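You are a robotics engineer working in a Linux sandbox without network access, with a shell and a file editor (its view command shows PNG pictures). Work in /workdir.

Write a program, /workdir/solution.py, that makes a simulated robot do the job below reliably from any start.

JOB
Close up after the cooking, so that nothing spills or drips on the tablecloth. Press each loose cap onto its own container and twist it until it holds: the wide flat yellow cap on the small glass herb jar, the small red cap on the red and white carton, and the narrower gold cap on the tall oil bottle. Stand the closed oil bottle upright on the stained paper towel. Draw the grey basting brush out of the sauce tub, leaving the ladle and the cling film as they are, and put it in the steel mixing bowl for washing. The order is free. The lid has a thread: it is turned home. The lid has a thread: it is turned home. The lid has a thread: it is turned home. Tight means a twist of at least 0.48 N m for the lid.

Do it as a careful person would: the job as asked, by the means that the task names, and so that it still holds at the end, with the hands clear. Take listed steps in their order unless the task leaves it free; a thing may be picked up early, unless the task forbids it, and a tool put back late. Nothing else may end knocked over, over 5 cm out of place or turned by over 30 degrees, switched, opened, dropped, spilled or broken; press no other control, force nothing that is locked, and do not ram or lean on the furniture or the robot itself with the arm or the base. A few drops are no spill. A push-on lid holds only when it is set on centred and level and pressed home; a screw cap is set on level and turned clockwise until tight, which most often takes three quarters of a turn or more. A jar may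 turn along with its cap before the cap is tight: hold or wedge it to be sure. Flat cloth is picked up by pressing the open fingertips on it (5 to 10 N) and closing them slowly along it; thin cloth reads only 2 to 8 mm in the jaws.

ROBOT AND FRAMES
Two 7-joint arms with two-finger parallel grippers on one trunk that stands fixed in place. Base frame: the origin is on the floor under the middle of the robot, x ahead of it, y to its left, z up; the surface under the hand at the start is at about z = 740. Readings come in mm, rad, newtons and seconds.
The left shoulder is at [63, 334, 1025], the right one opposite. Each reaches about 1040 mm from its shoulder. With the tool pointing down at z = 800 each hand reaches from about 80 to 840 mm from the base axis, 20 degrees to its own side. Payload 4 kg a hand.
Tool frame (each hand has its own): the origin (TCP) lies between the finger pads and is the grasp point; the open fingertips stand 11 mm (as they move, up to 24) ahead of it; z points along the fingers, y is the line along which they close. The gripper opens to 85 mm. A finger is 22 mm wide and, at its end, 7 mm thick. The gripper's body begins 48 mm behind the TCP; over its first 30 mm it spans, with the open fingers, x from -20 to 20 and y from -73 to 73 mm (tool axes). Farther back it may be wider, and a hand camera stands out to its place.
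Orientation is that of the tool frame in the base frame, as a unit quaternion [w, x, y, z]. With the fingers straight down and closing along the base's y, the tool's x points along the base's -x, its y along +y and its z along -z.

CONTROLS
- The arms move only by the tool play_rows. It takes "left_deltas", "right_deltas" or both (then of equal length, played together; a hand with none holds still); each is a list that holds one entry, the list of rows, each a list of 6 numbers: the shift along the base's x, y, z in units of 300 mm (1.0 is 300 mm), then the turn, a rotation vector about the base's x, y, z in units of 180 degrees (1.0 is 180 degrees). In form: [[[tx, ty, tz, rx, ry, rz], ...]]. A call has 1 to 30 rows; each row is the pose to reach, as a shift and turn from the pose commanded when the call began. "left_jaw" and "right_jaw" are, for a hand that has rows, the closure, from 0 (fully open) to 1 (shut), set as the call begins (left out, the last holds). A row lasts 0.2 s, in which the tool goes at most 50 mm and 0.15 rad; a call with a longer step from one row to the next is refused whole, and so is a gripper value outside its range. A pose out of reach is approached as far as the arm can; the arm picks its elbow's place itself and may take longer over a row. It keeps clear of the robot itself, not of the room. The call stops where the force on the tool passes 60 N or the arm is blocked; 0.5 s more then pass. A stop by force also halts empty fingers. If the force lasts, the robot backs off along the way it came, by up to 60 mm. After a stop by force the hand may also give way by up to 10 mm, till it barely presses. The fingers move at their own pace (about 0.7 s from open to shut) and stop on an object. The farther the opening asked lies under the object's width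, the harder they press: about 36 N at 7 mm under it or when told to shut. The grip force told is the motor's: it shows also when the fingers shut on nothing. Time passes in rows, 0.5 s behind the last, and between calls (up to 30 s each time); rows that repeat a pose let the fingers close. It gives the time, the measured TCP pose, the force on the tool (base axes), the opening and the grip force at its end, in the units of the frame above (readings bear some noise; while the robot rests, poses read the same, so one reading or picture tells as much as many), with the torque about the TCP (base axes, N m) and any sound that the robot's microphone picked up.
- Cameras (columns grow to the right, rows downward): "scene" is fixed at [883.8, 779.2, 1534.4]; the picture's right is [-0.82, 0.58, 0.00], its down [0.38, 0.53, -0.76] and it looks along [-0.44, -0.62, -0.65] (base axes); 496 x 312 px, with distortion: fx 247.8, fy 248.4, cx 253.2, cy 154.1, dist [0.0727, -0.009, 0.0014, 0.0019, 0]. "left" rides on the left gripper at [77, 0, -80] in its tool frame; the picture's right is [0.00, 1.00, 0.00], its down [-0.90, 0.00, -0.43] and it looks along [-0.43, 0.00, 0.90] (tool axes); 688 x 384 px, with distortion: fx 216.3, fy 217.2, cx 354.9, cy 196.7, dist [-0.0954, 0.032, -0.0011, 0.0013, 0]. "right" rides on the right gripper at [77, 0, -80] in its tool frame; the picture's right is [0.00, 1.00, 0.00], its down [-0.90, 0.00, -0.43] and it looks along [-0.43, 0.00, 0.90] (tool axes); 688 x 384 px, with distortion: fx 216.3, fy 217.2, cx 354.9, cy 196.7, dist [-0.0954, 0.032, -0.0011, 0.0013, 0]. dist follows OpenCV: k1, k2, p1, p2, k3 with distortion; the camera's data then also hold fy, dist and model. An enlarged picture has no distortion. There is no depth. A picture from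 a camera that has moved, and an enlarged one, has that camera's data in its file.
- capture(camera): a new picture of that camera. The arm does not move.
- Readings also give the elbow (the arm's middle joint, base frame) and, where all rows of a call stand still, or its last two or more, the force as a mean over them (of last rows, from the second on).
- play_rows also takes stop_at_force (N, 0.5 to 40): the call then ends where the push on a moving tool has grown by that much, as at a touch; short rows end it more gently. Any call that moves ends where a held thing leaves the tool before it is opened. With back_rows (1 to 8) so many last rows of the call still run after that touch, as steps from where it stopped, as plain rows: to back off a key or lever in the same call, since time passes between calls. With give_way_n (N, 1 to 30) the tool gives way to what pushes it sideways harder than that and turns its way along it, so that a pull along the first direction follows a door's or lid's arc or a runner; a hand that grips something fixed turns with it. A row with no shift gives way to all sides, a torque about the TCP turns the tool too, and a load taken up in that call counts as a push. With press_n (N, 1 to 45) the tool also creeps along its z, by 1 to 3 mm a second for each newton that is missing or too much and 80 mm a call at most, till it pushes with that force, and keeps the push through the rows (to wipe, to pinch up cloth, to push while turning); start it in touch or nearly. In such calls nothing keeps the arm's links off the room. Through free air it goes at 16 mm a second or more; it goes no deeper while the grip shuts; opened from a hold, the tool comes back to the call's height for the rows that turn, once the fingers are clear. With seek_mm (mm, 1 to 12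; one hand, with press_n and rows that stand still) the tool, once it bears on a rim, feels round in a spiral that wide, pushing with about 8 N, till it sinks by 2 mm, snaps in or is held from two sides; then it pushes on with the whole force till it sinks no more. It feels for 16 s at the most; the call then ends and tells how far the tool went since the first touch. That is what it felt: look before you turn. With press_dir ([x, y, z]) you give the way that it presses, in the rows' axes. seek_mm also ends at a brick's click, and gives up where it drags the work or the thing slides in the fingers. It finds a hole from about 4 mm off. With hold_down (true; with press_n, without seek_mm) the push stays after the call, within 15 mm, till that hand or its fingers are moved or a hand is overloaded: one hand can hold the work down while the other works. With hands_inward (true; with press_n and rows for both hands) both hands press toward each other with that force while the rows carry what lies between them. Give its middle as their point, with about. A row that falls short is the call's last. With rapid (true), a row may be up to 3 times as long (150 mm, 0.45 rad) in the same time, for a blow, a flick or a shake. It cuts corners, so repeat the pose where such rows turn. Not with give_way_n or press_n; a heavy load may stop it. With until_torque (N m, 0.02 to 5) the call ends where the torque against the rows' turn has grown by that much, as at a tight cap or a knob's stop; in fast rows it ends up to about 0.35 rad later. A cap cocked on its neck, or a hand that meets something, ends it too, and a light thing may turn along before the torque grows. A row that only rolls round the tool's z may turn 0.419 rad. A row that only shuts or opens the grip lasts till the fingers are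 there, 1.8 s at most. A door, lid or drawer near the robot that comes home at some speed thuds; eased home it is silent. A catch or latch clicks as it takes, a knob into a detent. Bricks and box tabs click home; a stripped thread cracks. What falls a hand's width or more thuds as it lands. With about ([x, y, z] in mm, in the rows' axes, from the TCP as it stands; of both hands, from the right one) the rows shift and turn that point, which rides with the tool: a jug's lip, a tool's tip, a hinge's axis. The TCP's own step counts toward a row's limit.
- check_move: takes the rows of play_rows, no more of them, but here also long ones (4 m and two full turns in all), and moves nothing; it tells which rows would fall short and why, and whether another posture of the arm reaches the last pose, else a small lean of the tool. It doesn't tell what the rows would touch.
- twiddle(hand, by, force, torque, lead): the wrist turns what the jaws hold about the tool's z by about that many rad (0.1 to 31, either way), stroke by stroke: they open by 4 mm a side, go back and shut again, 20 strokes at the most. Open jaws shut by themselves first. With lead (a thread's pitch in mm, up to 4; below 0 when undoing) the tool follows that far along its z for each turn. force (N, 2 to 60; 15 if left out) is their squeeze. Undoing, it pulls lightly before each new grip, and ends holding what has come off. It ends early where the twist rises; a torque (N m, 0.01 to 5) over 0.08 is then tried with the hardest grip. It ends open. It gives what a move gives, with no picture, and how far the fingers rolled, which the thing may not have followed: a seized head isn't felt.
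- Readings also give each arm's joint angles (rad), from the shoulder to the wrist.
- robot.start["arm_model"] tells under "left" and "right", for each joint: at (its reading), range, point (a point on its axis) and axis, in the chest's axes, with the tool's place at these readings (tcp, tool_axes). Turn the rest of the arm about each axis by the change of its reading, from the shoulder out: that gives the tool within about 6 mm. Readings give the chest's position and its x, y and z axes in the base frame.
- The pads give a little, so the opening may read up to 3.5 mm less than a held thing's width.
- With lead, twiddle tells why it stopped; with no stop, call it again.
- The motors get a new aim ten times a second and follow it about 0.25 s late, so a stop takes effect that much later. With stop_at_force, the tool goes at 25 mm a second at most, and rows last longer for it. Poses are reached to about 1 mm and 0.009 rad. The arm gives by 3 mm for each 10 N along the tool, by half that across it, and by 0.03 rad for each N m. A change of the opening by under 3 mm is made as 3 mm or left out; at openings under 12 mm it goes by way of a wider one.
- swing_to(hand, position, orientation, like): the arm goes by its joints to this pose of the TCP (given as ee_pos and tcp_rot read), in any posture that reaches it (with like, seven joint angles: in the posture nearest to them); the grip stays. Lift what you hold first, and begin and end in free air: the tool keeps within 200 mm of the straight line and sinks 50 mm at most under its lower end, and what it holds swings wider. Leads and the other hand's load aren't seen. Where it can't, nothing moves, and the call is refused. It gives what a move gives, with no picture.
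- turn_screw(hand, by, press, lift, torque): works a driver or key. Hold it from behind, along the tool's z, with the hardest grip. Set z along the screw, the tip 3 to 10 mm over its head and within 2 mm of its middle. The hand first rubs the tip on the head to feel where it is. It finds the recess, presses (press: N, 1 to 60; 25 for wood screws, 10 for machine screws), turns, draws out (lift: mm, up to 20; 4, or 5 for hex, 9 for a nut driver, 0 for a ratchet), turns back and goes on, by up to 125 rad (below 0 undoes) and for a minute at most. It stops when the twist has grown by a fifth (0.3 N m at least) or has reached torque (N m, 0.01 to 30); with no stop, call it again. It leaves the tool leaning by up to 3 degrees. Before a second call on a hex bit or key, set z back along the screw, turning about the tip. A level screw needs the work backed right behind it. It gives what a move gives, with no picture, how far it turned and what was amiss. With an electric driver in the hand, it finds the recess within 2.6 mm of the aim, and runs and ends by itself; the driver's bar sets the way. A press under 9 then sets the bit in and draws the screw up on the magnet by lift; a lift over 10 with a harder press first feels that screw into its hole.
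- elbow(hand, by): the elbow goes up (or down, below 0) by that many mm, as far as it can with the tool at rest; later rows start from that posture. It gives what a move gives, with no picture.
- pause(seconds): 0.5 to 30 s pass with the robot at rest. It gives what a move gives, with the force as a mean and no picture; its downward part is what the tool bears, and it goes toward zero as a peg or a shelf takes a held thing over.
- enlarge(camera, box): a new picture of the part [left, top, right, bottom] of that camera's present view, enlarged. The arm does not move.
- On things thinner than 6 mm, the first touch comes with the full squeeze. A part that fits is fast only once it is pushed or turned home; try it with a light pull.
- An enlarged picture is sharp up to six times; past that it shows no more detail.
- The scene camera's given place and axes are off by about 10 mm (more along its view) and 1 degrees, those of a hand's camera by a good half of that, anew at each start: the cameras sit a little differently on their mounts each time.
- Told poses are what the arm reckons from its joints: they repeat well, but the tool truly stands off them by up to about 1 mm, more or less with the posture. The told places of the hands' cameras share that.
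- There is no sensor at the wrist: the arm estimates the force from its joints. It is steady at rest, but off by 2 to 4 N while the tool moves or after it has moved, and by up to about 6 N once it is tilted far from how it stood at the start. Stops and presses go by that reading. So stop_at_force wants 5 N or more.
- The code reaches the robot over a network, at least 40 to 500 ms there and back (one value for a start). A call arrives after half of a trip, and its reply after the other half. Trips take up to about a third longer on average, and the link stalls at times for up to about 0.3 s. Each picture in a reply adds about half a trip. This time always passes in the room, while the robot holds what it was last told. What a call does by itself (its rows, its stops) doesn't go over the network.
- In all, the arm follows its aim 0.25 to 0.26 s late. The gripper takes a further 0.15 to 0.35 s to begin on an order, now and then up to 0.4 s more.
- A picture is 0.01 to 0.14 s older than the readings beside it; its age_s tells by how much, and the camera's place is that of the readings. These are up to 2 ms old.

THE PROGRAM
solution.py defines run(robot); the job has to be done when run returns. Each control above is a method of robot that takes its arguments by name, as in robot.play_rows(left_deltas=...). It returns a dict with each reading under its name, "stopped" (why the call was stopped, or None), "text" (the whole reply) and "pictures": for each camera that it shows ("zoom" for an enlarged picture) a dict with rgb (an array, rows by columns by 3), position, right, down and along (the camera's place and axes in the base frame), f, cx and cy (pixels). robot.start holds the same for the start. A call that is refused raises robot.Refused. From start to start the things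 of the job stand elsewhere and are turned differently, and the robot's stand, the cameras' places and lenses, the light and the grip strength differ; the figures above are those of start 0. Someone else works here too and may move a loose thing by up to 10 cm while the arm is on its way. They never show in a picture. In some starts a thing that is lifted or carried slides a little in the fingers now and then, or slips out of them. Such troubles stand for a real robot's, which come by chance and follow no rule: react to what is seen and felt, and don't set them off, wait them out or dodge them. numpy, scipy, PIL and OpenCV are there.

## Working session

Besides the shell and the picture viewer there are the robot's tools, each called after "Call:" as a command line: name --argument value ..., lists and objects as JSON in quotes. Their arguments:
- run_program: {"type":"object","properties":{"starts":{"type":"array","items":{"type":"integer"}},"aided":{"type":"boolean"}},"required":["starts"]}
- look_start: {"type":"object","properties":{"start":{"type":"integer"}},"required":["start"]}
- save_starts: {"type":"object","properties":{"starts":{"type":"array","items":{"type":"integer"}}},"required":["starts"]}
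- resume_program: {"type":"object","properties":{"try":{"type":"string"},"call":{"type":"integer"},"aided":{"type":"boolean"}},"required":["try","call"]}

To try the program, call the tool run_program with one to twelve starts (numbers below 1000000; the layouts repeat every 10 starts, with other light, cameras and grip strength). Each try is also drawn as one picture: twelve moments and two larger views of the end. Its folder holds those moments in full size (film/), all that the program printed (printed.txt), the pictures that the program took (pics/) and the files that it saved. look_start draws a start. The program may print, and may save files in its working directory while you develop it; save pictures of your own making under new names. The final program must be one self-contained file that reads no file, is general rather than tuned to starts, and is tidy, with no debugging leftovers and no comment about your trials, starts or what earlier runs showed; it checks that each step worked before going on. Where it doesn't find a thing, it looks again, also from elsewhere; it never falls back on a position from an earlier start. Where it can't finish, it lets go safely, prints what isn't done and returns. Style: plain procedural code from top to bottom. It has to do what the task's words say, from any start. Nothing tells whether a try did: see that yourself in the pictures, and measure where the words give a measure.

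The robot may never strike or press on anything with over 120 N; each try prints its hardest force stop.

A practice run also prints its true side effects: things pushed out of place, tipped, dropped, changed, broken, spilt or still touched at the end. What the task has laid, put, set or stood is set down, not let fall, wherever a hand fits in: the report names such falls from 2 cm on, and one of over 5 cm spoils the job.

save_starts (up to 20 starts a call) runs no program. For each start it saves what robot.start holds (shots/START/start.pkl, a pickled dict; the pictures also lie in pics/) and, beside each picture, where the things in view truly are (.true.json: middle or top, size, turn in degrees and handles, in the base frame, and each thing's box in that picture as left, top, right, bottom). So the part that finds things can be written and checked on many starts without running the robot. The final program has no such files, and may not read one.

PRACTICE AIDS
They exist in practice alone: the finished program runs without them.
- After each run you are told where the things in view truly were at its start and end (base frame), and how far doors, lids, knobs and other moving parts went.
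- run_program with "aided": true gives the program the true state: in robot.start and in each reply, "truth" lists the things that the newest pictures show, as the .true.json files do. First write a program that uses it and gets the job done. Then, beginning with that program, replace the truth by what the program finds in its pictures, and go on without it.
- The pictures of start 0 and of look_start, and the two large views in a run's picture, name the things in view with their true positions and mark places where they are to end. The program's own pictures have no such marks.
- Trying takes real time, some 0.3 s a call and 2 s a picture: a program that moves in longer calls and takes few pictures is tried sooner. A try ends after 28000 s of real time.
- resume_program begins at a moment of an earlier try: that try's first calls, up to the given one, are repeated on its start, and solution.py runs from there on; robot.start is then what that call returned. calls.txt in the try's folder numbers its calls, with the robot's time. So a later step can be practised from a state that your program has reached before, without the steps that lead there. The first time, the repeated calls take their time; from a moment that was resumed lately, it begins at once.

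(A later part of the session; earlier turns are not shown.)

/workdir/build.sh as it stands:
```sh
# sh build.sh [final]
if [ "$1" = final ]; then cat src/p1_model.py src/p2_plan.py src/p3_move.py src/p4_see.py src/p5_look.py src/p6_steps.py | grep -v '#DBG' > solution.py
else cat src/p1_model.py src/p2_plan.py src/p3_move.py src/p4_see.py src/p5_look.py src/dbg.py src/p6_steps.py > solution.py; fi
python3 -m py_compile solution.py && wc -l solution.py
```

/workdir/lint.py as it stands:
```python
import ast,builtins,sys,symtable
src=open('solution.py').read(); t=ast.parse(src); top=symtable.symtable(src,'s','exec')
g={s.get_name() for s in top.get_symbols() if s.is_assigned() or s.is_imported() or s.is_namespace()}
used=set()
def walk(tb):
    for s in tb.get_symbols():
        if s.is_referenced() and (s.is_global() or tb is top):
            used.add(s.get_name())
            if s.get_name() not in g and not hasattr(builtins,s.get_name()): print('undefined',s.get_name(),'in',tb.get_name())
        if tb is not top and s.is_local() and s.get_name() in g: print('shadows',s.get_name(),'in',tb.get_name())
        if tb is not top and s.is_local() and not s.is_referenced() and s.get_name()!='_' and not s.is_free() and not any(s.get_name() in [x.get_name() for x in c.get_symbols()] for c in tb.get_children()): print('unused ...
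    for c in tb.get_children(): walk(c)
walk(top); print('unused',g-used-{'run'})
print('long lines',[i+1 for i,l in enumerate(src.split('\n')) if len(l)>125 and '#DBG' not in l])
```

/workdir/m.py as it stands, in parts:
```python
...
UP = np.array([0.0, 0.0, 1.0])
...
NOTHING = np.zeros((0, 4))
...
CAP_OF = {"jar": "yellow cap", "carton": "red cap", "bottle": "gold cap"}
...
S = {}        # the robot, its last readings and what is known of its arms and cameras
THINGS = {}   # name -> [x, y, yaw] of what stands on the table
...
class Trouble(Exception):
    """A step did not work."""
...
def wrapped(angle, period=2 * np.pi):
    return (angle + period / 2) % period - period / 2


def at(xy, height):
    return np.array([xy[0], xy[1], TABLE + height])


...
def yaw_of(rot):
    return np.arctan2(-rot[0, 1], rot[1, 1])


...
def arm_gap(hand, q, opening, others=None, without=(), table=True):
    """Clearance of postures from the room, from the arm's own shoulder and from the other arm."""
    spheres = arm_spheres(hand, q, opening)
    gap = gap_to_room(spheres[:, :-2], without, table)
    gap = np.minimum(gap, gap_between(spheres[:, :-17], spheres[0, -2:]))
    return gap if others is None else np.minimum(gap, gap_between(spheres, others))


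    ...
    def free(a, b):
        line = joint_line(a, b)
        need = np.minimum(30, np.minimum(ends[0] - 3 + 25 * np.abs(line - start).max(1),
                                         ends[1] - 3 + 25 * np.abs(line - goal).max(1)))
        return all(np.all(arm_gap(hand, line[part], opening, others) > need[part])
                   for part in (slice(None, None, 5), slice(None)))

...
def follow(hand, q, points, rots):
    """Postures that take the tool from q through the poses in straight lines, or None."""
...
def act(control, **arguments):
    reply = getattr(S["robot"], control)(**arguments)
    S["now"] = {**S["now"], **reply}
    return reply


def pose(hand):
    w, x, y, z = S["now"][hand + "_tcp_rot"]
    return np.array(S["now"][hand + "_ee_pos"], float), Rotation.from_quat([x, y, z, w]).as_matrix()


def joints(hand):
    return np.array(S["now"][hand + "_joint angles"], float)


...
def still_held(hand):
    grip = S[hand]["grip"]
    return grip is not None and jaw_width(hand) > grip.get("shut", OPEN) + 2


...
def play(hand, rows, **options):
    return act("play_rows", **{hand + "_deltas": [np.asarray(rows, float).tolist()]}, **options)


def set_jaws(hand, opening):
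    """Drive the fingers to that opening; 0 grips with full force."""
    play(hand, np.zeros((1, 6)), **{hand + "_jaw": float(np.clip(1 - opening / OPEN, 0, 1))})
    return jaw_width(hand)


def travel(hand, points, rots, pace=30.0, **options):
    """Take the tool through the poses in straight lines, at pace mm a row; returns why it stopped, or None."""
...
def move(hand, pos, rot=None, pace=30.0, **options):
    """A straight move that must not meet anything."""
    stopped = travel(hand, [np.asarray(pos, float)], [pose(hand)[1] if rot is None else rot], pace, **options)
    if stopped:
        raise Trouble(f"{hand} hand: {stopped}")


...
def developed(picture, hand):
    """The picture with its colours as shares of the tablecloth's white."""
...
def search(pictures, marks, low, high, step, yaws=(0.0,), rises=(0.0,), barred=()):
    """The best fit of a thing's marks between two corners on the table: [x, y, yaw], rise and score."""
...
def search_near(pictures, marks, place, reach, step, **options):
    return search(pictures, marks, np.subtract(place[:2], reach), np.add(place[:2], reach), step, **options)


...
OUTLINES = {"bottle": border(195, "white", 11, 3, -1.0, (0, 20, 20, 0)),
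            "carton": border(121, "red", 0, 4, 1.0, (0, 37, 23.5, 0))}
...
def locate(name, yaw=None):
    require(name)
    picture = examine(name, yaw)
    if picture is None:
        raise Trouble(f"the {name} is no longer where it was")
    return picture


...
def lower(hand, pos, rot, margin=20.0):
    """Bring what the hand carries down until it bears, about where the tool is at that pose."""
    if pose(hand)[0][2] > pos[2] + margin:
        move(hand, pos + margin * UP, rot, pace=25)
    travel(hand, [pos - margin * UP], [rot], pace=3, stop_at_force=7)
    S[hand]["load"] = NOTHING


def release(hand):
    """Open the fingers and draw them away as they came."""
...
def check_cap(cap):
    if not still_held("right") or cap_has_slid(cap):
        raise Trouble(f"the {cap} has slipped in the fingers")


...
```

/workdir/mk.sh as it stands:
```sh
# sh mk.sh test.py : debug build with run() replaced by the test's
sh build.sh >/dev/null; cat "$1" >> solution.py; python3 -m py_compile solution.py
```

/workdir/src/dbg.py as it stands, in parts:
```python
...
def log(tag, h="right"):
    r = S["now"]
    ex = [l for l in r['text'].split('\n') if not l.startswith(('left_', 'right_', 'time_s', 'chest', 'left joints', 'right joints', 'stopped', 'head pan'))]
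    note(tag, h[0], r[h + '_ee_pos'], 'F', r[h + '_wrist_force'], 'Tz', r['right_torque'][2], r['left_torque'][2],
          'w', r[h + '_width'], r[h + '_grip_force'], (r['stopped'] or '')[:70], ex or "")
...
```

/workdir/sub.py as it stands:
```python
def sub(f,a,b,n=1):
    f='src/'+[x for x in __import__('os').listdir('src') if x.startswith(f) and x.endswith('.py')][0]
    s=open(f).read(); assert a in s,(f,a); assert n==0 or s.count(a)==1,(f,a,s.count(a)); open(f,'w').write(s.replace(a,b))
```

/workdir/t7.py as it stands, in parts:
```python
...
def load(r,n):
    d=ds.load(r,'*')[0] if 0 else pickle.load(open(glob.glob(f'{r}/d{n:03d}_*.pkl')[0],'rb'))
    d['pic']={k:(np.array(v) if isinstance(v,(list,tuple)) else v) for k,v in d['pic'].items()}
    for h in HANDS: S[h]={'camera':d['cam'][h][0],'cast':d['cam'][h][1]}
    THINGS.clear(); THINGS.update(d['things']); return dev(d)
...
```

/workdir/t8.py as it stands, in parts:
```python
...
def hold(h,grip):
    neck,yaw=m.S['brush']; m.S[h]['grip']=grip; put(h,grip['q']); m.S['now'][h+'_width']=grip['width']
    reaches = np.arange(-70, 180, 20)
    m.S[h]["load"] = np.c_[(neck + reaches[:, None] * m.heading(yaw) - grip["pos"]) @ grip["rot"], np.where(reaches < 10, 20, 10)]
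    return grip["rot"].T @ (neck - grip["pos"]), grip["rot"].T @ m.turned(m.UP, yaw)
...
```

View /workdir/v/a.png

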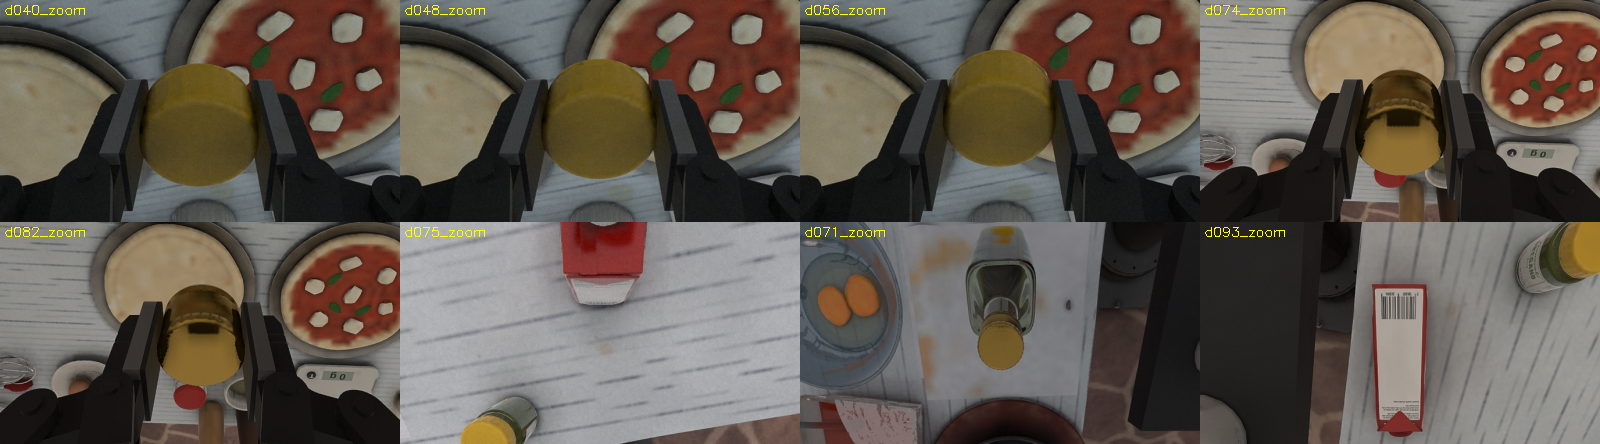

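```bash
cd /workdir && cat > x1.py <<'EOF'


def run(robot):
    S.update(robot=robot, now=robot.start, edge=200.0, middle=0.0, wary=False, calibrated=False,
             capped={}, turned={}, homes={}, done=set())
    print([k for k in robot.start])
    h = "left"
    def rel(tag):
        r = act("capture", camera="scene")
        t = r["truth"]
        t = t["things"] if isinstance(t, dict) and "things" in t else t
        pos, rot = pose(h)
        out = []
        for o in t:
            if "bottle" in o["name"] or o["name"] == "lid":
                m = np.array(o["middle"], float)
                if np.linalg.norm(m - pos) < 170:
                    out.append((o["name"][:5], ((m - pos) @ rot).round(1).tolist(), o.get("turn_deg")))
        print(tag, S["now"]["time_s"], pos.round(), out, S["now"][h + "_width"], S["now"][h + "_wrist_force"])
    r = act("capture", camera="scene")
    print(str(r["truth"])[:600])
    rel("start")
    p0, rot = pose(h)
    for k, d in enumerate([(0, 0, 10), (0, 0, 35), (0, 0, 70), (0, 0, 150), (0, 100, 150), (0, 200, 150), (0, 300, 150), (0, 400, 150), (0, 500, 150), (0, 500, 50), (0, 400, 50), (0, 500, 50), (0, 400, 50), (0, 500, 50), (0, 400, 50), (0, 500, 50)]):
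        s = travel(h, [p0 + d], [rot], pace=20)
        rel(str(s))
EOF
sh mk.sh x1.py; ls shots/0 | head; python3 -c "
import json,glob
f=glob.glob('shots/0/**/*scene*.true.json',recursive=True)[0]; print(str(json.load(open(f)))[:700])"
```

```text
pics
start.pkl
{'time_s': 0.0, 'things': [{'name': 'spice jar', 'centre': [244.0, -149.0, 790.0], 'size': [43.0, 43.0, 100.0], 'yaw': -22.0, 'tilt': 0, 'foot_top_z': [740.0, 840.0], 'box': [248, 113, 256, 132]}, {'name': 'passata carton', 'centre': [419.0, -215.0, 806.0], 'size': [75.0, 47.0, 133.0], 'yaw': 0.0, 'tilt': 0, 'foot_top_z': [740.0, 873.0], 'box': [207, 111, 226, 139]}, {'name': 'olive oil bottle', 'centre': [337.0, -285.0, 884.0], 'size': [62.0, 62.0, 288.0], 'yaw': -173.0, 'tilt': 0, 'foot_top_z': [740.0, 1028.0], 'box': [214, 74, 231, 127]}, {'name': 'stained paper towel', 'centre': [358.0, 238.0, 741.0], 'corners': [[482.0, 353.0, 740.0], [230.0, 351.0, 740.0], [233.0, 123.0, 740.0], [483.0
```

```bash
cd /workdir && python3 - <<'EOF'
s=open('x1.py').read()
s=s.replace('o["middle"]','o["centre"]').replace('o.get("turn_deg")','o.get("tilt"), o.get("yaw")').replace('    print(str(r["truth"])[:600])\n','').replace("    print([k for k in robot.start])\n","")
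open('x1.py','w').write(s)
EOF
sh mk.sh x1.py
```

```text
(no output)
```

Call:
resume_program --try "023_start54" --call 387 --aided true

```text
start 54: the program ran to its end; ended at 797 s after 34 calls; force stops 0; side effects: oil bottle is still touched; picture: runs/024_start54/film.png
truly, at the start (base frame, mm): spice jar middle [444.0, -62.0, 790.0], turned -18.0 degrees; passata carton middle [308.0, -64.0, 806.0], turned 167.0 degrees; olive oil bottle middle [370.0, -230.0, 884.0], turned 86.0 degrees; stained paper towel middle [408.0, 288.0, 741.0], its own corners [[283.0, 173.0, 740.0], [533.0, 175.0, 741.0], [532.0, 403.0, 740.0], [280.0, 401.0, 740.0]], 100% lying open; basting brush middle [689.0, 493.0, 837.0], turned -11.0 degrees; steel mixing bowl middle [392.0, -478.0, 795.0], turned 82.0 degrees; lid middle [380.0, 70.0, 749.0], turned 0.0 degrees; clean paper towel middle [428.0, 255.0, 740.0], its own corners [[314.0, 140.0, 740.0], [542.0, 140.0, 740.0], [542.0, 370.0, 740.0], [314.0, 370.0, 740.0]], 100% lying open; glass bowl middle [633.0, 271.0, 783.0], turned 0.0 degrees; lid middle [380.0, -30.0, 745.0], turned 0.0 degrees; egg yolk middle [607.0, 260.0, 749.0]
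truly, at the end (base frame, mm): spice jar middle [444.0, -62.0, 790.0], turned -17.0 degrees; passata carton middle [309.0, 92.0, 806.0], turned -163.0 degrees; olive oil bottle middle [372.0, 251.0, 886.0], turned 86.0 degrees; stained paper towel middle [411.0, 290.0, 741.0], its own corners [[290.0, 173.0, 740.0], [538.0, 180.0, 741.0], [534.0, 408.0, 740.0], [282.0, 400.0, 740.0]], 100% lying open; basting brush middle [404.0, -543.0, 828.0], turned -80.0 degrees; steel mixing bowl middle [392.0, -478.0, 795.0], turned 82.0 degrees; lid middle [371.0, 263.0, 1022.0], turned 83.0 degrees; lid middle [309.0, 92.0, 871.0], turned -136.0 degrees; clean paper towel middle [429.0, 256.0, 740.0], its own corners [[317.0, 139.0, 740.0], [545.0, 143.0, 740.0], [541.0, 373.0, 740.0], [313.0, 369.0, 740.0]], 100% lying open; egg yolk middle [607.0, 260.0, 749.0]; lid middle [444.0, -62.0, 835.0], turned 40.0 degrees; glass bowl middle [633.0, 271.0, 783.0], turned 0.0 degrees; cling film middle [587.0, 461.0, 817.0], turned -7.0 degrees; bacon rasher middle [380.0, 507.0, 764.0]; egg yolk middle [649.0, 272.0, 749.0]; bacon rasher middle [450.0, 525.0, 765.0]
start 759.3 [ 370. -269.  917.] [('olive', [-31.0, 0.5, 12.2], 0, 86.0), ('lid', [100.7, 0.0, -29.2], 0, 83.0)] 61.6 [2.3, 3.2, -1.2]
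None 761.9 [ 371. -269.  928.] [('olive', [-31.0, 0.6, 12.3], 0, 86.0), ('lid', [100.6, 0.5, -29.2], 0, 83.0)] 61.6 [3.4, 1.3, -5.3]
None 764.1 [ 371. -270.  959.] [('olive', [-71.6, 1.3, 22.7], 0, 87.0), ('lid', [60.4, 0.1, -17.5], 0, 83.0)] 52.0 [1.4, 0.6, 7.9]
None 765.7 [ 371. -267.  978.] [('olive', [-89.6, -0.5, 26.5], 2, 87.0), ('lid', [38.9, 0.2, -21.4], 2, 84.0)] 26.8 [2.9, 0.1, -4.9]
None 768.0 [ 370. -270. 1069.] [('olive', [-89.5, 0.1, 26.1], 3, 87.0), ('lid', [39.0, 0.4, -22.0], 3, 83.0)] 26.8 [2.3, 2.1, -8.7]
None 771.1 [ 370. -168. 1066.] [('olive', [-90.2, 0.0, 26.5], 3, 86.0), ('lid', [39.4, 0.6, -21.4], 3, 83.0)] 26.8 [2.6, 0.7, -5.6]
None 773.3 [ 371.  -69. 1068.] [('olive', [-90.5, -0.0, 27.2], 3, 86.0), ('lid', [39.1, 0.2, -20.6], 3, 83.0)] 26.8 [2.4, 2.1, -6.5]
None 775.7 [ 371.   32. 1067.] [('olive', [-90.2, 0.5, 27.2], 3, 86.0), ('lid', [38.3, 0.8, -20.9], 3, 83.0)] 26.8 [3.5, 1.6, -7.3]
None 778.0 [ 371.  132. 1067.] [('olive', [-89.5, -0.5, 27.4], 4, 87.0), ('lid', [38.9, 0.6, -21.0], 4, 84.0)] 26.8 [3.2, 2.3, -6.4]
None 780.2 [ 370.  231. 1068.] [('olive', [-90.1, 0.2, 28.7], 4, 87.0), ('lid', [38.1, 0.9, -20.9], 4, 84.0)] 26.8 [3.2, -1.3, -6.6]
the arm fell short 782.6 [369. 228. 979.] [('olive', [-90.7, -0.0, 26.2], 3, 87.0), ('lid', [39.2, 0.1, -20.9], 3, 83.0)] 26.8 [2.9, -0.7, 26.5]
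None 784.8 [369. 128. 967.] [('olive', [-94.3, 0.3, -12.6], 24, 88.0), ('lid', [41.8, -0.0, 3.0], 24, 84.0), ('lid', [-79.9, 56.8, 67.1], 0, -136.0)] 26.8 [2.6, -7.6, 28.0]
None 787.3 [370. 231. 978.] [('olive', [-91.0, -0.1, 21.0], 2, 88.0), ('lid', [39.8, -0.6, -20.0], 2, 85.0)] 26.8 [3.4, -0.5, 46.3]
None 789.6 [369. 127. 964.] [('olive', [-93.7, 0.8, -20.7], 22, 87.0), ('lid', [43.2, -0.6, -11.3], 22, 83.0), ('lid', [-76.4, 58.3, 65.4], 0, -136.0)] 31.9 [1.0, -12.1, 45.0]
None 792.2 [371. 231. 974.] [('olive', [-89.7, 0.5, 1.2], 6, 86.0), ('lid', [39.6, -0.6, -43.9], 6, 83.0)] 29.2 [6.4, -9.5, 39.3]
None 794.4 [372. 135. 961.] [('olive', [-92.5, 1.1, -16.4], 18, 87.0), ('lid', [44.1, -0.6, -32.8], 18, 83.0), ('lid', [-63.3, 60.7, 78.9], 0, -136.0)] 31.2 [1.1, -9.3, 50.6]
None 796.7 [369. 230. 972.] [('olive', [-88.2, -0.2, -3.2], 5, 86.0), ('lid', [42.4, -0.4, -43.1], 5, 83.0)] 32.4 [5.3, -7.0, 40.9]
```

```bash
cd /workdir && python3 - <<'EOF'
s=open('x1.py').read()
i=s.index("    for k, d in enumerate(")
s=s[:i]+'''    for k, d in enumerate([(0, 0, 120), (0, 0, 120), (0, 0, 120), (0, 50, 120), (0, 100, 120), (0, 150, 120), (0, 200, 120), (0, 300, 120), (0, 400, 120), (0, 500, 120), (0, 400, 120), (0, 500, 120), (0, 400, 120), (0, 500, 120)]):
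        s = travel(h, [p0 + d], [rot], pace=40)
        rel(str(s)[:60])
'''
open('x1.py','w').write(s)
EOF
sh mk.sh x1.py
```

```text
(no output)
```

Call:
resume_program --try "023_start54" --call 387 --aided true

```text
start 54: the program ran to its end; ended at 786 s after 30 calls; force stops 0; side effects: oil bottle/cap is still touched; picture: runs/025_start54/film.png
truly, at the start (base frame, mm): spice jar middle [444.0, -62.0, 790.0], turned -18.0 degrees; passata carton middle [308.0, -64.0, 806.0], turned 167.0 degrees; olive oil bottle middle [370.0, -230.0, 884.0], turned 86.0 degrees; stained paper towel middle [408.0, 288.0, 741.0], its own corners [[283.0, 173.0, 740.0], [533.0, 175.0, 741.0], [532.0, 403.0, 740.0], [280.0, 401.0, 740.0]], 100% lying open; basting brush middle [689.0, 493.0, 837.0], turned -11.0 degrees; steel mixing bowl middle [392.0, -478.0, 795.0], turned 82.0 degrees; lid middle [380.0, 70.0, 749.0], turned 0.0 degrees; clean paper towel middle [428.0, 255.0, 740.0], its own corners [[314.0, 140.0, 740.0], [542.0, 140.0, 740.0], [542.0, 370.0, 740.0], [314.0, 370.0, 740.0]], 100% lying open; glass bowl middle [633.0, 271.0, 783.0], turned 0.0 degrees; lid middle [380.0, -30.0, 745.0], turned 0.0 degrees; egg yolk middle [607.0, 260.0, 749.0]
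truly, at the end (base frame, mm): spice jar middle [444.0, -62.0, 790.0], turned -17.0 degrees; passata carton middle [304.0, 98.0, 806.0], turned -154.0 degrees; olive oil bottle middle [369.0, 202.0, 886.0], turned 88.0 degrees; stained paper towel middle [412.0, 292.0, 741.0], its own corners [[289.0, 176.0, 745.0], [538.0, 181.0, 741.0], [535.0, 409.0, 740.0], [284.0, 404.0, 740.0]], 100% lying open; basting brush middle [404.0, -543.0, 828.0], turned -80.0 degrees; steel mixing bowl middle [392.0, -478.0, 795.0], turned 82.0 degrees; lid middle [370.0, 226.0, 1022.0], turned 85.0 degrees; lid middle [304.0, 98.0, 871.0], turned -126.0 degrees; clean paper towel middle [429.0, 256.0, 740.0], its own corners [[317.0, 140.0, 740.0], [545.0, 143.0, 740.0], [542.0, 373.0, 740.0], [314.0, 370.0, 740.0]], 100% lying open; lid middle [444.0, -62.0, 835.0], turned 40.0 degrees; cling film middle [587.0, 461.0, 817.0], turned -7.0 degrees; glass bowl middle [633.0, 271.0, 783.0], turned 0.0 degrees; egg yolk middle [607.0, 260.0, 749.0]; bacon rasher middle [380.0, 507.0, 764.0]; egg yolk middle [649.0, 272.0, 749.0]; bacon rasher middle [450.0, 525.0, 765.0]
start 759.3 [ 370. -269.  917.] [('olive', [-31.0, 0.5, 12.2], 0, 86.0), ('lid', [100.7, 0.0, -29.2], 0, 83.0)] 61.6 [2.3, 3.2, -1.2]
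stopped in row 4 (left hand): the held thing left the tool;  761.8 [ 371. -268. 1037.] [('olive', [-144.7, 0.1, 49.3], 0, 86.0), ('lid', [-13.1, -0.2, 7.8], 0, 83.0)] 39.6 [2.1, 1.7, 0.2]
None 763.3 [ 371. -268. 1037.] [('olive', [-144.9, 0.2, 49.6], 0, 86.0), ('lid', [-13.3, 0.8, 8.1], 0, 83.0)] 31.9 [2.9, 1.9, 2.3]
None 764.8 [ 371. -269. 1037.] [('olive', [-145.1, 1.4, 49.1], 0, 86.0), ('lid', [-13.2, 0.5, 8.6], 0, 83.0)] 31.9 [3.3, 2.0, 1.9]
None 766.4 [ 370. -219. 1037.] [('olive', [-135.9, -0.7, 71.0], 10, 87.0), ('lid', [-13.5, 0.8, 9.6], 10, 84.0)] 31.9 [4.6, 2.0, 2.7]
None 768.7 [ 370. -169. 1037.] [('olive', [-136.0, -1.1, 70.8], 8, 87.0), ('lid', [-13.1, 0.1, 9.3], 8, 83.0)] 31.9 [3.3, 1.7, -3.7]
None 770.4 [ 371. -118. 1038.] [('olive', [-137.3, -0.7, 69.2], 8, 87.0), ('lid', [-13.3, 0.8, 9.9], 8, 84.0)] 31.9 [2.0, -0.3, 0.9]
None 771.9 [ 371.  -69. 1038.] [('olive', [-137.2, -1.1, 69.0], 8, 87.0), ('lid', [-13.2, 0.4, 9.8], 8, 84.0)] 31.9 [2.7, 0.4, 0.6]
None 773.7 [ 371.   31. 1038.] [('olive', [-137.2, -1.5, 69.6], 9, 87.0), ('lid', [-13.3, 1.0, 9.9], 9, 84.0)] 31.9 [2.8, 1.1, -0.2]
None 775.5 [ 370.  131. 1036.] [('olive', [-133.6, -2.5, 76.7], 12, 87.0), ('lid', [-13.1, 0.8, 9.8], 12, 84.0)] 31.9 [5.4, 0.0, 1.0]
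None 777.3 [ 369.  232. 1038.] [('olive', [-135.8, -3.3, 73.9], 10, 87.0), ('lid', [-13.4, -0.2, 10.0], 10, 84.0)] 31.9 [3.4, 0.6, 2.7]
None 779.2 [ 371.  131. 1038.] [('olive', [-150.5, 1.0, 26.6], 10, 88.0), ('lid', [-13.9, -0.1, 7.4], 9, 85.0)] 31.9 [0.9, 2.4, 0.1]
None 781.8 [ 371.  231. 1037.] [('olive', [-136.1, 0.6, 71.8], 10, 88.0), ('lid', [-13.1, -0.1, 9.0], 10, 85.0)] 31.9 [2.5, 1.7, 4.2]
None 783.6 [ 370.  132. 1037.] [('olive', [-149.8, 1.4, 26.1], 10, 89.0), ('lid', [-14.2, 0.4, 7.3], 10, 85.0)] 31.9 [3.2, 2.4, 3.9]
None 785.4 [ 370.  231. 1037.] [('olive', [-135.7, 0.7, 72.0], 10, 88.0), ('lid', [-12.6, -0.3, 9.5], 10, 85.0)] 31.9 [3.7, 0.1, 2.5]
```

```bash
cd /workdir && sh build.sh; f() { sed -E 's/stopped in row ([0-9]+).*/STOP \1/; s/ r \[[^]]*\]//; s/^[0-9.]+ #[0-9]+//' | cut -c1-120; }; echo == 58; grep -E "twist|press|touch|hold |took jar" runs/023_start58/notes.txt | f | head -22; echo == 59; grep -E "twist|press|touch|hold |took carton|TROUBLE|examine carton|in hand red" runs/023_start59/notes.txt | f | sed -n '/hold carton/,/hold bottle/p' | head -40
```

```text
1640 solution.py
== 58
c153 hold jar az-90 dip17 up z47 w43 st1.1 used 0.0 yaw 2.19
c157 touch 12.1 F [-1.4, -0.6, 1.0] Tz -0.09 -0.07 w 38.8 41.8 STOP 12
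c170 took jar l [319.8, -77.5, 786.5] F [-0.2, 2.6, -1.5] Tz -0.09 0.37 w 42.7 42.3  
c171 press 12.1 {} F [-0.6, -0.7, 8.9] Tz 0.0 0.09 w 38.8 42.9  
c172 twist 1.05 depth 12.7 felt 0.10 F [-3.1, 0.2, 7.9] Tz 0.17 0.06 w 38.8 42.8  
c177 twist 2.10 depth 12.2 felt 0.05 F [-1.8, -1.3, -3.0] Tz 0.06 0.12 w 38.8 42.7  
c182 twist 3.15 depth 12.3 felt 0.03 F [0.1, -1.0, -0.3] Tz 0.0 0.12 w 38.8 42.2  
c187 twist 4.20 depth 11.6 felt -0.10 F [-1.9, -1.6, -1.8] Tz -0.14 0.21 w 38.8 43.2  
c192 twist 4.47 depth 12.2 felt -0.49 F [-1.2, 0.7, 1.0] Tz -0.55 0.61 w 38.8 42.7 STOP 4
c193 twist 4.51 depth 12.4 felt 0.35 F [-1.5, 0.9, 0.6] Tz 0.28 -0.24 w 38.8 43.0  
c194 twist 4.56 depth 12.5 felt 0.62 F [0.3, 1.2, -0.3] Tz 0.58 -0.48 w 38.8 42.4  
c195 twist 4.62 depth 12.5 felt 0.74 F [-0.5, -0.3, 1.6] Tz 0.72 -0.57 w 38.8 42.5  
c196 twist 4.69 depth 12.3 felt 0.28 F [0.2, 2.2, 0.2] Tz 0.34 -0.03 w 38.8 42.5  
c197 twist 4.75 depth 12.3 felt 0.43 F [-0.3, 2.3, 1.2] Tz 0.48 -0.2 w 38.8 42.7  
c198 twist 4.80 depth 12.3 felt 0.46 F [-1.2, 2.7, 0.7] Tz 0.5 -0.23 w 38.8 43.1  
c199 twist 4.86 depth 12.3 felt 0.82 F [-0.5, 1.4, 0.4] Tz 0.88 -0.57 w 38.8 42.4  
c200 twist 4.92 depth 12.3 felt 0.92 F [-1.7, 2.2, -0.3] Tz 1.05 -0.61 w 38.8 42.8  
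c244 hold carton az-90 dip29 dn z70 w75 st1.2 used 0.1 yaw -1.11
c251 touch 4.0 F [-1.1, 0.2, 1.2] Tz 0.07 -0.09 w 27.3 42.8 STOP 8
c262 press 4.1 {} F [-3.2, -1.4, 10.0] Tz 0.06 0.17 w 27.3 42.7  
c263 twist 1.05 depth 4.8 felt 0.12 F [0.1, -0.3, 8.2] Tz 0.18 0.04 w 27.3 43.2  
c268 twist 2.25 depth 6.0 felt 0.02 F [0.4, 1.1, -2.4] Tz -0.07 0.11 w 27.3 42.5  
== 59
c260 hold carton az-90 dip29 dn z70 w75 st1.1 used 0.0 yaw -1.05
c265 in hand red cap [1.13 0.82]
c270 touch 0.0 F [0.7, -0.3, 1.4] Tz 0.13 -0.2 w 27.2 41.8 STOP 6
c271 in hand red cap [1.25 0.82]
c280 took carton l [459.9, -139.6, 810.3] F [-0.3, 0.9, 0.0] Tz 0.03 -0.17 w 72.8 17.0  
c281 press 0.0 {} F [1.0, 0.3, 10.1] Tz 0.03 -0.13 w 27.2 42.1  
c282 press 4.1 {'seek_mm': 5} F [-8.5, 0.9, 7.3] Tz 0.06 -0.06 w 27.2 41.2  ['the right tool went since the first touch:
c283 twist 1.05 depth 4.6 felt 0.07 F [-9.7, 1.9, 9.2] Tz 0.11 -0.14 w 27.2 41.5  
c288 twist 2.09 depth 6.1 felt 0.14 F [-10.8, -2.2, 4.6] Tz 0.15 -0.32 w 26.9 41.7  
c293 twist 3.14 depth 5.4 felt 0.11 F [-11.5, -1.5, 4.1] Tz 0.26 -0.06 w 26.9 41.8  
c298 twist 4.19 depth 4.6 felt 0.09 F [-11.4, -2.8, 6.3] Tz 0.15 -0.2 w 27.2 41.4  
c303 twist 5.24 depth 5.5 felt 0.13 F [-11.1, -2.6, 3.7] Tz 0.22 -0.27 w 26.9 41.2  
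c308 twist 6.28 depth 5.1 felt 0.13 F [-10.9, -1.1, 5.1] Tz 0.1 -0.26 w 27.2 41.6  
c313 twist 7.33 depth 4.6 felt 0.11 F [-10.8, -1.3, 4.6] Tz 0.12 -0.21 w 27.2 41.6  
c318 twist 8.38 depth 4.8 felt 0.08 F [-11.4, -1.5, 6.1] Tz 0.15 -0.06 w 26.9 41.2  
c323 twist 9.42 depth 4.8 felt 0.11 F [-9.9, -1.4, 6.6] Tz 0.15 -0.13 w 26.9 42.1  
c328 twist 10.46 depth 3.8 felt 0.13 F [-13.6, -2.1, 8.2] Tz 0.16 -0.31 w 27.2 41.6  
c333 twist 11.50 depth 4.1 felt -0.00 F [-12.2, -1.7, 8.4] Tz 0.25 0.11 w 27.2 41.7  
c338 twist 12.56 depth 5.0 felt -0.04 F [-11.4, -1.8, 5.4] Tz 0.09 -0.17 w 27.2 41.1  
c343 twist 13.60 depth 4.7 felt 0.09 F [-12.4, -1.5, 6.3] Tz 0.11 -0.28 w 26.9 42.2  
c343 TROUBLE the cap of the carton does not come tight
c369 examine carton [ 460.3 -139.9    0. ] [0.16, 0.99]
c371 examine carton [ 460.  -139.7    0. ] [0.16, 0.99]
c386 took carton l [460.0, -139.4, 810.3] F [0.3, 1.5, -0.7] Tz 0.06 -0.16 w 72.8 18.7  
c389 twist 1.03 depth 5.8 felt 0.05 F [1.5, 1.8, 5.2] Tz 0.13 -0.08 w 27.2 41.5  
c394 twist 2.07 depth 4.8 felt 0.07 F [4.7, 0.8, 1.2] Tz 0.09 -0.16 w 26.9 41.5  
c399 twist 3.12 depth 5.7 felt 0.02 F [2.3, 1.3, 2.4] Tz 0.12 -0.11 w 26.9 42.0  
c404 twist 3.67 depth 5.9 felt -0.17 F [1.5, 1.9, 0.7] Tz -0.02 0.17 w 27.2 41.4 STOP 7
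c405 twist 3.71 depth 5.8 felt 0.21 F [1.2, 0.4, 1.1] Tz 0.34 -0.22 w 27.2 41.6  
c406 twist 3.77 depth 5.7 felt 0.31 F [0.3, 0.3, -0.5] Tz 0.49 -0.28 w 27.2 41.7  
c407 twist 3.83 depth 5.7 felt 0.34 F [0.9, 0.7, 0.2] Tz 0.49 -0.33 w 27.2 41.8  
c408 twist 3.88 depth 5.7 felt 0.46 F [0.8, 0.2, 0.3] Tz 0.67 -0.4 w 27.2 42.0  
c409 twist 3.94 depth 5.8 felt 0.46 F [1.5, 0.0, -0.1] Tz 0.62 -0.44 w 27.2 41.8  
c410 twist 4.00 depth 5.9 felt 0.63 F [1.6, -0.9, 0.2] Tz 0.83 -0.58 w 27.2 41.7  
c411 twist 4.06 depth 6.0 felt 0.70 F [2.3, 0.3, 0.5] Tz 0.77 -0.77 w 27.2 41.8  
c412 twist 4.13 depth 5.9 felt 0.58 F [1.6, 1.1, 0.3] Tz 0.7 -0.6 w 26.9 42.2  
c417 twist 4.16 depth 5.4 felt 0.71 F [1.6, 0.9, 0.8] Tz 0.78 -0.84 w 27.2 41.9  
c418 twist 4.23 depth 5.4 felt 0.66 F [1.6, 1.9, 0.2] Tz 0.81 -0.7 w 26.9 42.0  
c419 twist 4.28 depth 5.3 felt 0.73 F [1.3, 1.6, 1.0] Tz 0.85 -0.81 w 26.9 41.6  
c420 twist 4.34 depth 5.3 felt 0.89 F [2.0, 1.7, 1.8] Tz 1.04 -0.94 w 26.9 41.8  
```

```bash
cd /workdir && python3 - <<'EOF'
import glob,re
for f in sorted(glob.glob('runs/02[23]_*/notes.txt')):
    cur=None; out=[]
    for l in open(f):
        m=re.search(r' hold (\w+) ',l)
        if m: cur=[m.group(1)[0]]; out.append(cur)
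        m=re.search(r'twist (\S+) depth (\S+) felt (\S+)',l)
        if m and cur is not None:
            t,d,fe=map(float,m.groups())
            if fe>0.2 or len(cur)>1:
                if len(cur)==1: cur.append('@%.2f'%t)
                cur.append('%d'%round(fe*100))
    print(f[9:16],' | '.join(' '.join(c) for c in out))
EOF
```

```text
start44 j @4.42 29 42 60 69 74 80 | c @4.36 22 29 40 51 41 63 60 61 86 | b @4.42 30 42 51 70 69 76
start45 j @4.46 68 84 | c @4.48 31 37 41 44 52 57 98 | b @4.53 36 46 50 40 35 58 56 65 70 67 76
start47 j @4.53 25 59 94 | c @6.12 41 49 52 54 66 84 | b @4.53 47 72 70 66 62 69 62 56 49 54 69 77
start48 j @4.47 52 71 82 | c @4.34 28 33 37 42 50 55 65 68 70 99 | b @4.43 31 30 39 29 34 45 59 68 69 84
start51 j @4.41 53 68 79 | c @4.60 43 52 53 53 84 92 | b @4.43 39 46 52 54 61 37 50 67 65 72 88
start53 j @4.44 42 52 60 67 83 | c @4.66 45 56 72 100 | b @4.46 60 64 52 61 71 73 42 65 64 82
start50 j @4.47 43 68 54 54 71 89 | c @4.58 41 53 50 59 63 87 | b @2.40 24 -39 46 69 58 40 42 55 57 62 54 75 75
start52 j @4.50 57 72 85 | c @4.55 40 35 39 51 50 73 74 75 80 | b @4.51 42 50 59 60 59 65 75 74 77
start54 j @4.40 38 51 65 76 | c @4.62 39 48 41 56 77 77 | b @4.46 39 53 57 65 70 70 61 59 56 39 34 36 44
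start55 j @4.41 47 56 64 70 81 | c @4.48 27 38 42 46 44 75 78 | b @4.45 46 58 48 59 70 71 69 70 70 71 75 64 62
start56 j @4.44 47 48 49 56 70 79 | c @4.53 38 56 61 63 66 103 | b @4.65 52 49 53 69 78
start57 j @4.42 51 62 74 90 | c @4.60 55 54 60 61 75 80 | b @4.45 29 36 47 42 38 38 54 40 56 66 73 72 76
start58 j @4.51 35 62 74 28 43 46 82 92 | c @4.46 25 32 35 41 47 45 61 63 67 70 76 | b @4.42 36 38 45 49 56 45 71 58 46 44 40 59 73
start59 j @4.41 43 58 69 78 | c @3.71 21 31 34 46 46 63 70 58 71 66 73 89 | b @4.52 30 43 44 55 55 62 65 60 52 40 58 75 83
start61 j @4.44 54 65 77 | c @4.54 35 47 56 47 69 98 | b @4.52 43 65 62 55 58 43 56 60 68 68 71 69 58
start63 j @4.46 56 64 78 | c @4.55 29 35 46 45 39 65 77 | b @4.46 26 34 37 42 42 47 47 62 70 72 74 73 66
```

```bash
cd /workdir && export OMP_NUM_THREADS=1 && for f in runs/02[23]_*/notes.txt; do echo -n "${f:9:7} "; grep -E "examine (yellow|gold|red) cap" $f | head -3 | sed -E 's/.*examine (\w+) cap \[ *([0-9.-]+) +([0-9.-]+).*/\1 \2 \3/' | tr '\n' ';'; grep -m1 " brush \[" $f | sed -E 's/.*brush//' | cut -c1-40; done; cat > t9.py <<'EOF'
import pickle,glob,re,numpy as np, solution as s
for f in sorted(glob.glob('runs/02[23]_*/notes.txt')):
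    out=[]
    for l in open(f):
        m=re.search(r'#(\d+)c\d+ examine (bottle|carton) \[ *(\S+) +(\S+)',l)
        if not m: continue
        d=pickle.load(open(f[:-9]+'d%03d_zoom.pkl'%int(m.group(1)),'rb'))
        name=m.group(2); place=[float(m.group(3)),float(m.group(4))]
        hand=min(s.HANDS,key=lambda h:np.linalg.norm(d['pose'][h][0]-d['pic']['position']))
        for h in s.HANDS: s.S[h]={'camera':d['cam'][h][0],'cast':d['cam'][h][1]}
        p=s.developed(d['pic'],hand)
        turns=np.arange(0,np.pi if name=='carton' else np.pi/2,0.06)
        sc=s.search_near([p],s.OUTLINES[name],place,1,1,yaws=turns)[2]
        out.append('%s%d'%(name[0],round(sc*100)))
    print(f[9:16],' '.join(out))
EOF
python3 t9.py
```

```text
start44 yellow 380.5 70.1;gold 380.8 -150.5;red 380.6 -29.8; [641. 502.   6.] 100 [0.61, 0.43]
start45 yellow 328.7 20.6;gold 329.6 -199.3;red 329.6 -79.2; [587.  450.9   6. ] 100 [0.56, 0.44]
start47 yellow 430.5 18.6;gold 429.8 -201.5;red 430.3 -81.3; [689.  451.9   6. ] 100 [0.49, 0.44]
start48 yellow 380.1 69.2;gold 379.4 -150.8;red 379.9 -30.7; [640.  500.3   6. ] 100 [0.52, 0.4]
start51 yellow 430.2 -30.3;gold 430.6 -250.5;red 430.3 -130.1; [691.7 399.9   6. ] 100 [0.49, 0.42]
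start53 yellow 330.7 -30.8;gold 330.6 -250.5;red 330.5 -130.7; [591.2 400.2   6. ] 100 [0.54, 0.42]
start50 yellow 330.3 20.3;gold 330.1 -199.6;red 330.3 -79.6; [589.4 450.6   6. ] 100 [0.55, 0.44]
start52 yellow 379.7 70.2;gold 379.5 -150.3;red 379.3 -29.9; [642.  500.6   6. ] 100 [0.54, 0.43]
start54 yellow 380. 69.6;gold 380.2 -150.7;red 379.9 -30.5; [639.5 500.6   6. ] 100 [0.52, 0.42]
start55 yellow 329. 20.3;gold 330. -199.5;red 329.7 -78.4; [590.  451.3   6. ] 100 [0.55, 0.42]
start56 yellow 330.5 19.9;gold 330.5 -199.8;red 330.5 -80.1; [591.2 450.3   6. ] 100 [0.53, 0.43]
start57 yellow 430.8 20.4;gold 431.1 -199.9;red 430.9 -79.8; [692.3 450.    6. ] 100 [0.5, 0.43]
start58 yellow 380.9 70.;gold 380.7 -149.9;red 380.9 -29.9; [640.6 499.8   6. ] 100 [0.54, 0.44]
start59 yellow 379.8 20.4;gold 380.2 -199.8;red 380.4 -79.4; [640. 450.   6.] 100 [0.59, 0.42]
start61 yellow 429.1 -30.3;gold 429.3 -250.;red 429.5 -130.2; [690. 402.   6.] 100 [0.54, 0.45]
start63 yellow 330.8 -30.3;gold 330.6 -250.1;red 330.8 -130.3; [590.  400.6   6. ] 100 [0.56, 0.43]
start44 b49 c72 c73 c71 c71 c74 b48 b51 b47 b29 b50 c73 c72 b60 b56
start45 b51 c74 c73 c73 c72 c68 b49 b31 b52 b57 b53 c72 c74
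start47 b45 c74 c74 c77 b44 b26 b49
start48 b42 c75 c75 c76 b42 b30 b52 b53 b45
start51 b49 c74 c74 c74 b48 b34 b56
start53 b36 c76 c77 c75 c74 c70 b36 b24 b51 c74 c74
start50 b50 c75 c75 c76 b51 b52 b48 b31 b46
start52 b41 c74 c75 c73 c72 c73 b42 b26 b48 c73 c6 c74 c73 c75
start54 b50 c69 c69 c70 c71 c75 b47 b53 b53 b30 b17 b7 b12 b6 c71 c70 b12 b7
start55 b47 c73 c74 c72 c73 c69 b49 b31 b52 b56 b52 c72 c74 b57 b53
start56 b42 c75 c74 c74 c73 c67 b43 b49 b48 b48 b31 b47 c75 c7
start57 b47 c73 c75 c76 b46 b29 b50
start58 b46 c74 c75 c76 b45 b29 b52 b59 b51
start59 b46 c76 c75 c76 c76 c78 b43 b41 b58
start61 b49 c73 c74 c73 b48 b35 b49
start63 b31 c76 c75 c75 c75 c74 b37 b21 b55 c73 c73
```

```bash
cd /workdir && cp -r src old/src_023 && cat > e6.py <<'EOF'
from sub import sub
sub('p1', '''LIFTS = (10, 32, 150)  # heights at which a container may be carried
''', '''LIFTS = (10, 32, 150)  # heights at which a container may be carried
BOB = (6, -3, 6)   # its rise and dip about that height, to feel whether it still hangs free
''')
sub('p1', 'TRIES = 5', 'TRIES = 8')
sub('p6', '''    """Open the fingers and draw them away as they came."""
    grip, S[hand]["grip"], S[hand]["load"] = S[hand]["grip"], None, NOTHING
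    if grip is not None:
        set_jaws(hand, grip["opening"])
        pos, rot = pose(hand)
        back = grip["before"] - grip["pos"]
        back = rot @ grip["rot"].T @ back if back[:2].any() else back
        for share in (1, 0.6, 0.25):
            clear = pos + share * back + (1 - share) * 130 * UP
            if follow(hand, joints(hand), [(pos + clear) / 2, clear], rot) is not None:
                break
        travel(hand, [clear], [rot], pace=25)
''', '''    """Open the fingers and draw them away as they came, or more steeply where that way is not free."""
    grip, S[hand]["grip"], S[hand]["load"] = S[hand]["grip"], None, NOTHING
    if grip is None:
        return
    set_jaws(hand, grip["opening"])
    pos, rot = pose(hand)
    back = grip["before"] - grip["pos"]
    back = rot @ grip["rot"].T @ back if back[:2].any() else back
    ends, gaps = [pos + share * back + (1 - share) * 130 * UP for share in (1, 0.6, 0.25, 0)], []
    for end in ends:
        way = follow(hand, joints(hand), np.linspace(pos, end, 5)[1:], rot)
        gaps.append(-1e3 if way is None else
                    arm_gap(hand, way[1:], grip["opening"], without=(grip["name"],), table=False).min())
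    travel(hand, [ends[np.argmax(np.minimum(gaps, 3))]], [rot], pace=25)
''')
sub('p6', '''    """Lift a gripped container, carry it low over the table and stand it down."""
    route''', '''    """Lift a gripped container, carry it low over the table and stand it down.

    A container that slips lands between the fingers and would be dragged over, so the hand dips at
    each step of the way and stops if it feels the table.
    """
    route''')
sub('p6', '''    stopped = travel(hand, route["tcps"][:1], route["tools"][:1], pace=12)
    log("lifted %s %d" % (name, route["lift"]), hand)  #DBG
    stopped = stopped or travel(hand, route["tcps"][1:], route["tools"][1:], pace=20)
    log("carried " + name, hand)  #DBG
    if stopped or not still_held(hand):
        del THINGS[name]
        raise Trouble(f"carrying the {name}: {stopped or 'it has slipped'}")
    lower(hand, route["tcps"][-1] - route["lift"] * UP, route["tools"][-1])
    THINGS[name] = [goal[0], goal[1], THINGS[name][2] + route["spin"]]
    release(hand)
    locate(name)
''', '''    points = (route["tcps"][:, None] + np.outer(BOB, UP)).reshape(-1, 3)
    rots = np.repeat(route["tools"], len(BOB), axis=0)
    stopped = travel(hand, points[:1], rots[:1], pace=12)
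    log("lifted %s %d" % (name, route["lift"]), hand)  #DBG
    stopped = stopped or travel(hand, points[1:-1], rots[1:-1], stop_at_force=9)
    log("carried " + name, hand)  #DBG
    pos, rot = pose(hand)
    spun = rot @ rots[0].T
    foot = pos + spun @ (at(THINGS[name], 0) - points[0] * (1, 1, 0)) * (1, 1, 0)
    THINGS[name] = [foot[0], foot[1], THINGS[name][2] + np.arctan2(spun[1, 0], spun[0, 0])]
    if stopped or not still_held(hand):
        raise Trouble(f"the {name} no longer hangs free in the fingers")
    lower(hand, route["tcps"][-1] - route["lift"] * UP, route["tools"][-1])
    release(hand)
    locate(name)
''')
sub('p6', '''    move("right", grip["pos"] + 40 * UP)
    locate(name, hold["twist"]["yaw"])
    check_cap(cap)
''', '''    move("right", grip["pos"] + 40 * UP, pace=15)
    check_cap(cap)
    locate(name, hold["twist"]["yaw"])
''')
sub('p6', '''def twist_between_hands():''', '''def ease_sideways():
    """Give way to a sideways push on the cap, which would keep its thread from taking."""
    for _ in range(2):
        push = np.array(S["now"]["right_wrist_force"][:2])
        if np.hypot(*push) > 5:
            play("right", [np.r_[0.25 * push / 300, 0, 0, 0, 0]])
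            log("eased")  #DBG


def twist_between_hands():''')
sub('p6', '''    while total < 4 * np.pi and slow < 14:
''', '''    while total < 3 * np.pi and slow < (9 if name == "jar" else 14):
''')
sub('p6', '''        before = yaw_of(pose("right")[1])
''', '''        if not slow:
            ease_sideways()
        before = yaw_of(pose("right")[1])
''')
sub('p5', '''            turn = search_near([picture], OUTLINES[name], place, 1, 1, yaws=turns)[0][2]
            place[2] = THINGS[name][2] + wrapped(turn - THINGS[name][2], np.pi)
''', '''            outline, _, centred = search_near([picture], OUTLINES[name], place, 1, 1, yaws=turns)
            place[2] = THINGS[name][2] + wrapped(outline[2] - THINGS[name][2], np.pi)
            S["upright"][name] = centred > 0.18
''')
sub('p6', '''    if not {"bottle", "towel"} <= set(THINGS) or np.abs(np.subtract(THINGS["bottle"], THINGS["towel"])[:2]).max() > 65:
        steps.append(("the bottle is not on the towel", stand_bottle if "bottle" in S["done"] else None, ()))
    for name, home in reversed(list(S["homes"].items())):
        away = np.subtract(THINGS.get(name, home), home)
''', '''    if not bottle_is_on_towel():
        steps.append(("the bottle does not stand on the towel", stand_bottle if "bottle" in S["done"] else None, ()))
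    steps += [(f"the {name} is not to be seen standing", None, ()) for name in CAP_OF if name not in THINGS]
    for name, home in reversed(list(S["homes"].items())):
        away = np.subtract(THINGS.get(name, home), home)
''')
sub('p6', '''def open_steps():''', '''def bottle_is_on_towel():
    seen = "bottle" in THINGS and "towel" in THINGS and S["upright"].get("bottle")
    return seen and np.abs(np.subtract(THINGS["bottle"], THINGS["towel"])[:2]).max() < 65


def open_steps():''')
sub('p6', 'capped={}, turned={}', 'capped={}, upright={}, turned={}')
EOF
PYTHONPATH=. python3 e6.py && sh build.sh && python3 lint.py | grep -E "undefined|^unused \{|long"; grep -n "took bottle l\|hold bottle\|room" runs/023_start54/notes.txt | cut -c1-100; grep -n "STEP" runs/023_start56/notes.txt
```

```text
1669 solution.py
long lines [299, 344, 433, 1208, 1213, 1218, 1555]
190:444.5 #48c221 room ('carton', [np.float64(308.1495055374435), np.float64(75.35735321077055), np.
253:612.2 #61c309 room ('bottle', [np.float64(370.4281027747976), np.float64(-271.582160701946), np.
276:670.9 #66c341 hold bottle az-92 dip17 up z177 w62 st2.4 used 0.0 yaw -1.76
283:702.8 #68c357 took bottle l [370.1, -268.7, 917.0] F [4.3, 1.0, -0.5] Tz 0.17 -0.46 w 61.6 42.4 
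79:145.1 #25c73 STEP the brush is not in the bowl
130:256.3 #35c135 STEP the brush is not in the bowl
173:335.6 #45c179 STEP the jar is not closed
228:486.6 #56c272 STEP the carton is not closed
294:660.7 #69c360 STEP the bottle is not closed
337:763.7 #79c419 STEP the bottle is not closed
388:931.8 #91c503 STEP the carton is not back in its place
```

```bash
cd /workdir && cat > e6.py <<'EOF'
from sub import sub
sub('p6', '''    foot = pos + spun @ (at(THINGS[name], 0) - points[0] * (1, 1, 0)) * (1, 1, 0)
''', '''    foot = pos + spun @ np.r_[THINGS[name][:2] - points[0, :2], 0]
''')
EOF
PYTHONPATH=. python3 e6.py && sh build.sh && cat > carr.sh <<'EOF'
# sh carr.sh runs... : container carries, troubles
for s in "$@"; do echo "== $s"; grep -E "took (carton|bottle|jar)|lifted (carton|bottle|jar)|carried|lowered|TROUBLE|eased|seek" $s/notes.txt | python3 -c "
import sys,re
last={}
for l in sys.stdin:
    if 'TROUBLE' in l or 'eased' in l or 'seek' in l: print('   ',re.sub(r' Tz.*','',l.strip())[:130]); continue
    m=re.match(r'(\S+) #\d+c(\d+) (\w+) ?(\w*).* ([lr]) \[(.*?)\] F \[(.*?)\].* w (\S+) (\S+)(.*)',l)
    if not m: continue
    t,c,what,name,h,p,F,w,g,rest=m.groups(); p=[float(v) for v in p.split(',')]; F=[float(v) for v in F.split(',')]
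    if what=='took': last[h]=dict(name=name,z=p[2],F=F[2],g=g,w=w,p=p,t=float(t))
    elif h in last and what=='lifted': last[h].update(lifted=(round(p[2]-last[h]['z'],1),F[2]),t=float(t))
    elif h in last and what=='carried': d=last[h]; d['carried']=1; print('  c',c,h,d['name'],'F0',d['F'],'lifted',d['lifted'],'carried',round(p[2]-d['z'],1),F[2],'by',round(((p[0]-d['p'][0])**2+(p[1]-d['p'][1])**2)**.5),'in',round(float(t)-d['t']),'s',rest[:20])
    elif what=='lowered' and h in last and 'carried' in last[h]: d=last.pop(h); print('       down at',round(p[2]-d['z'],1))
"; done
EOF
```

```text
1669 solution.py
```

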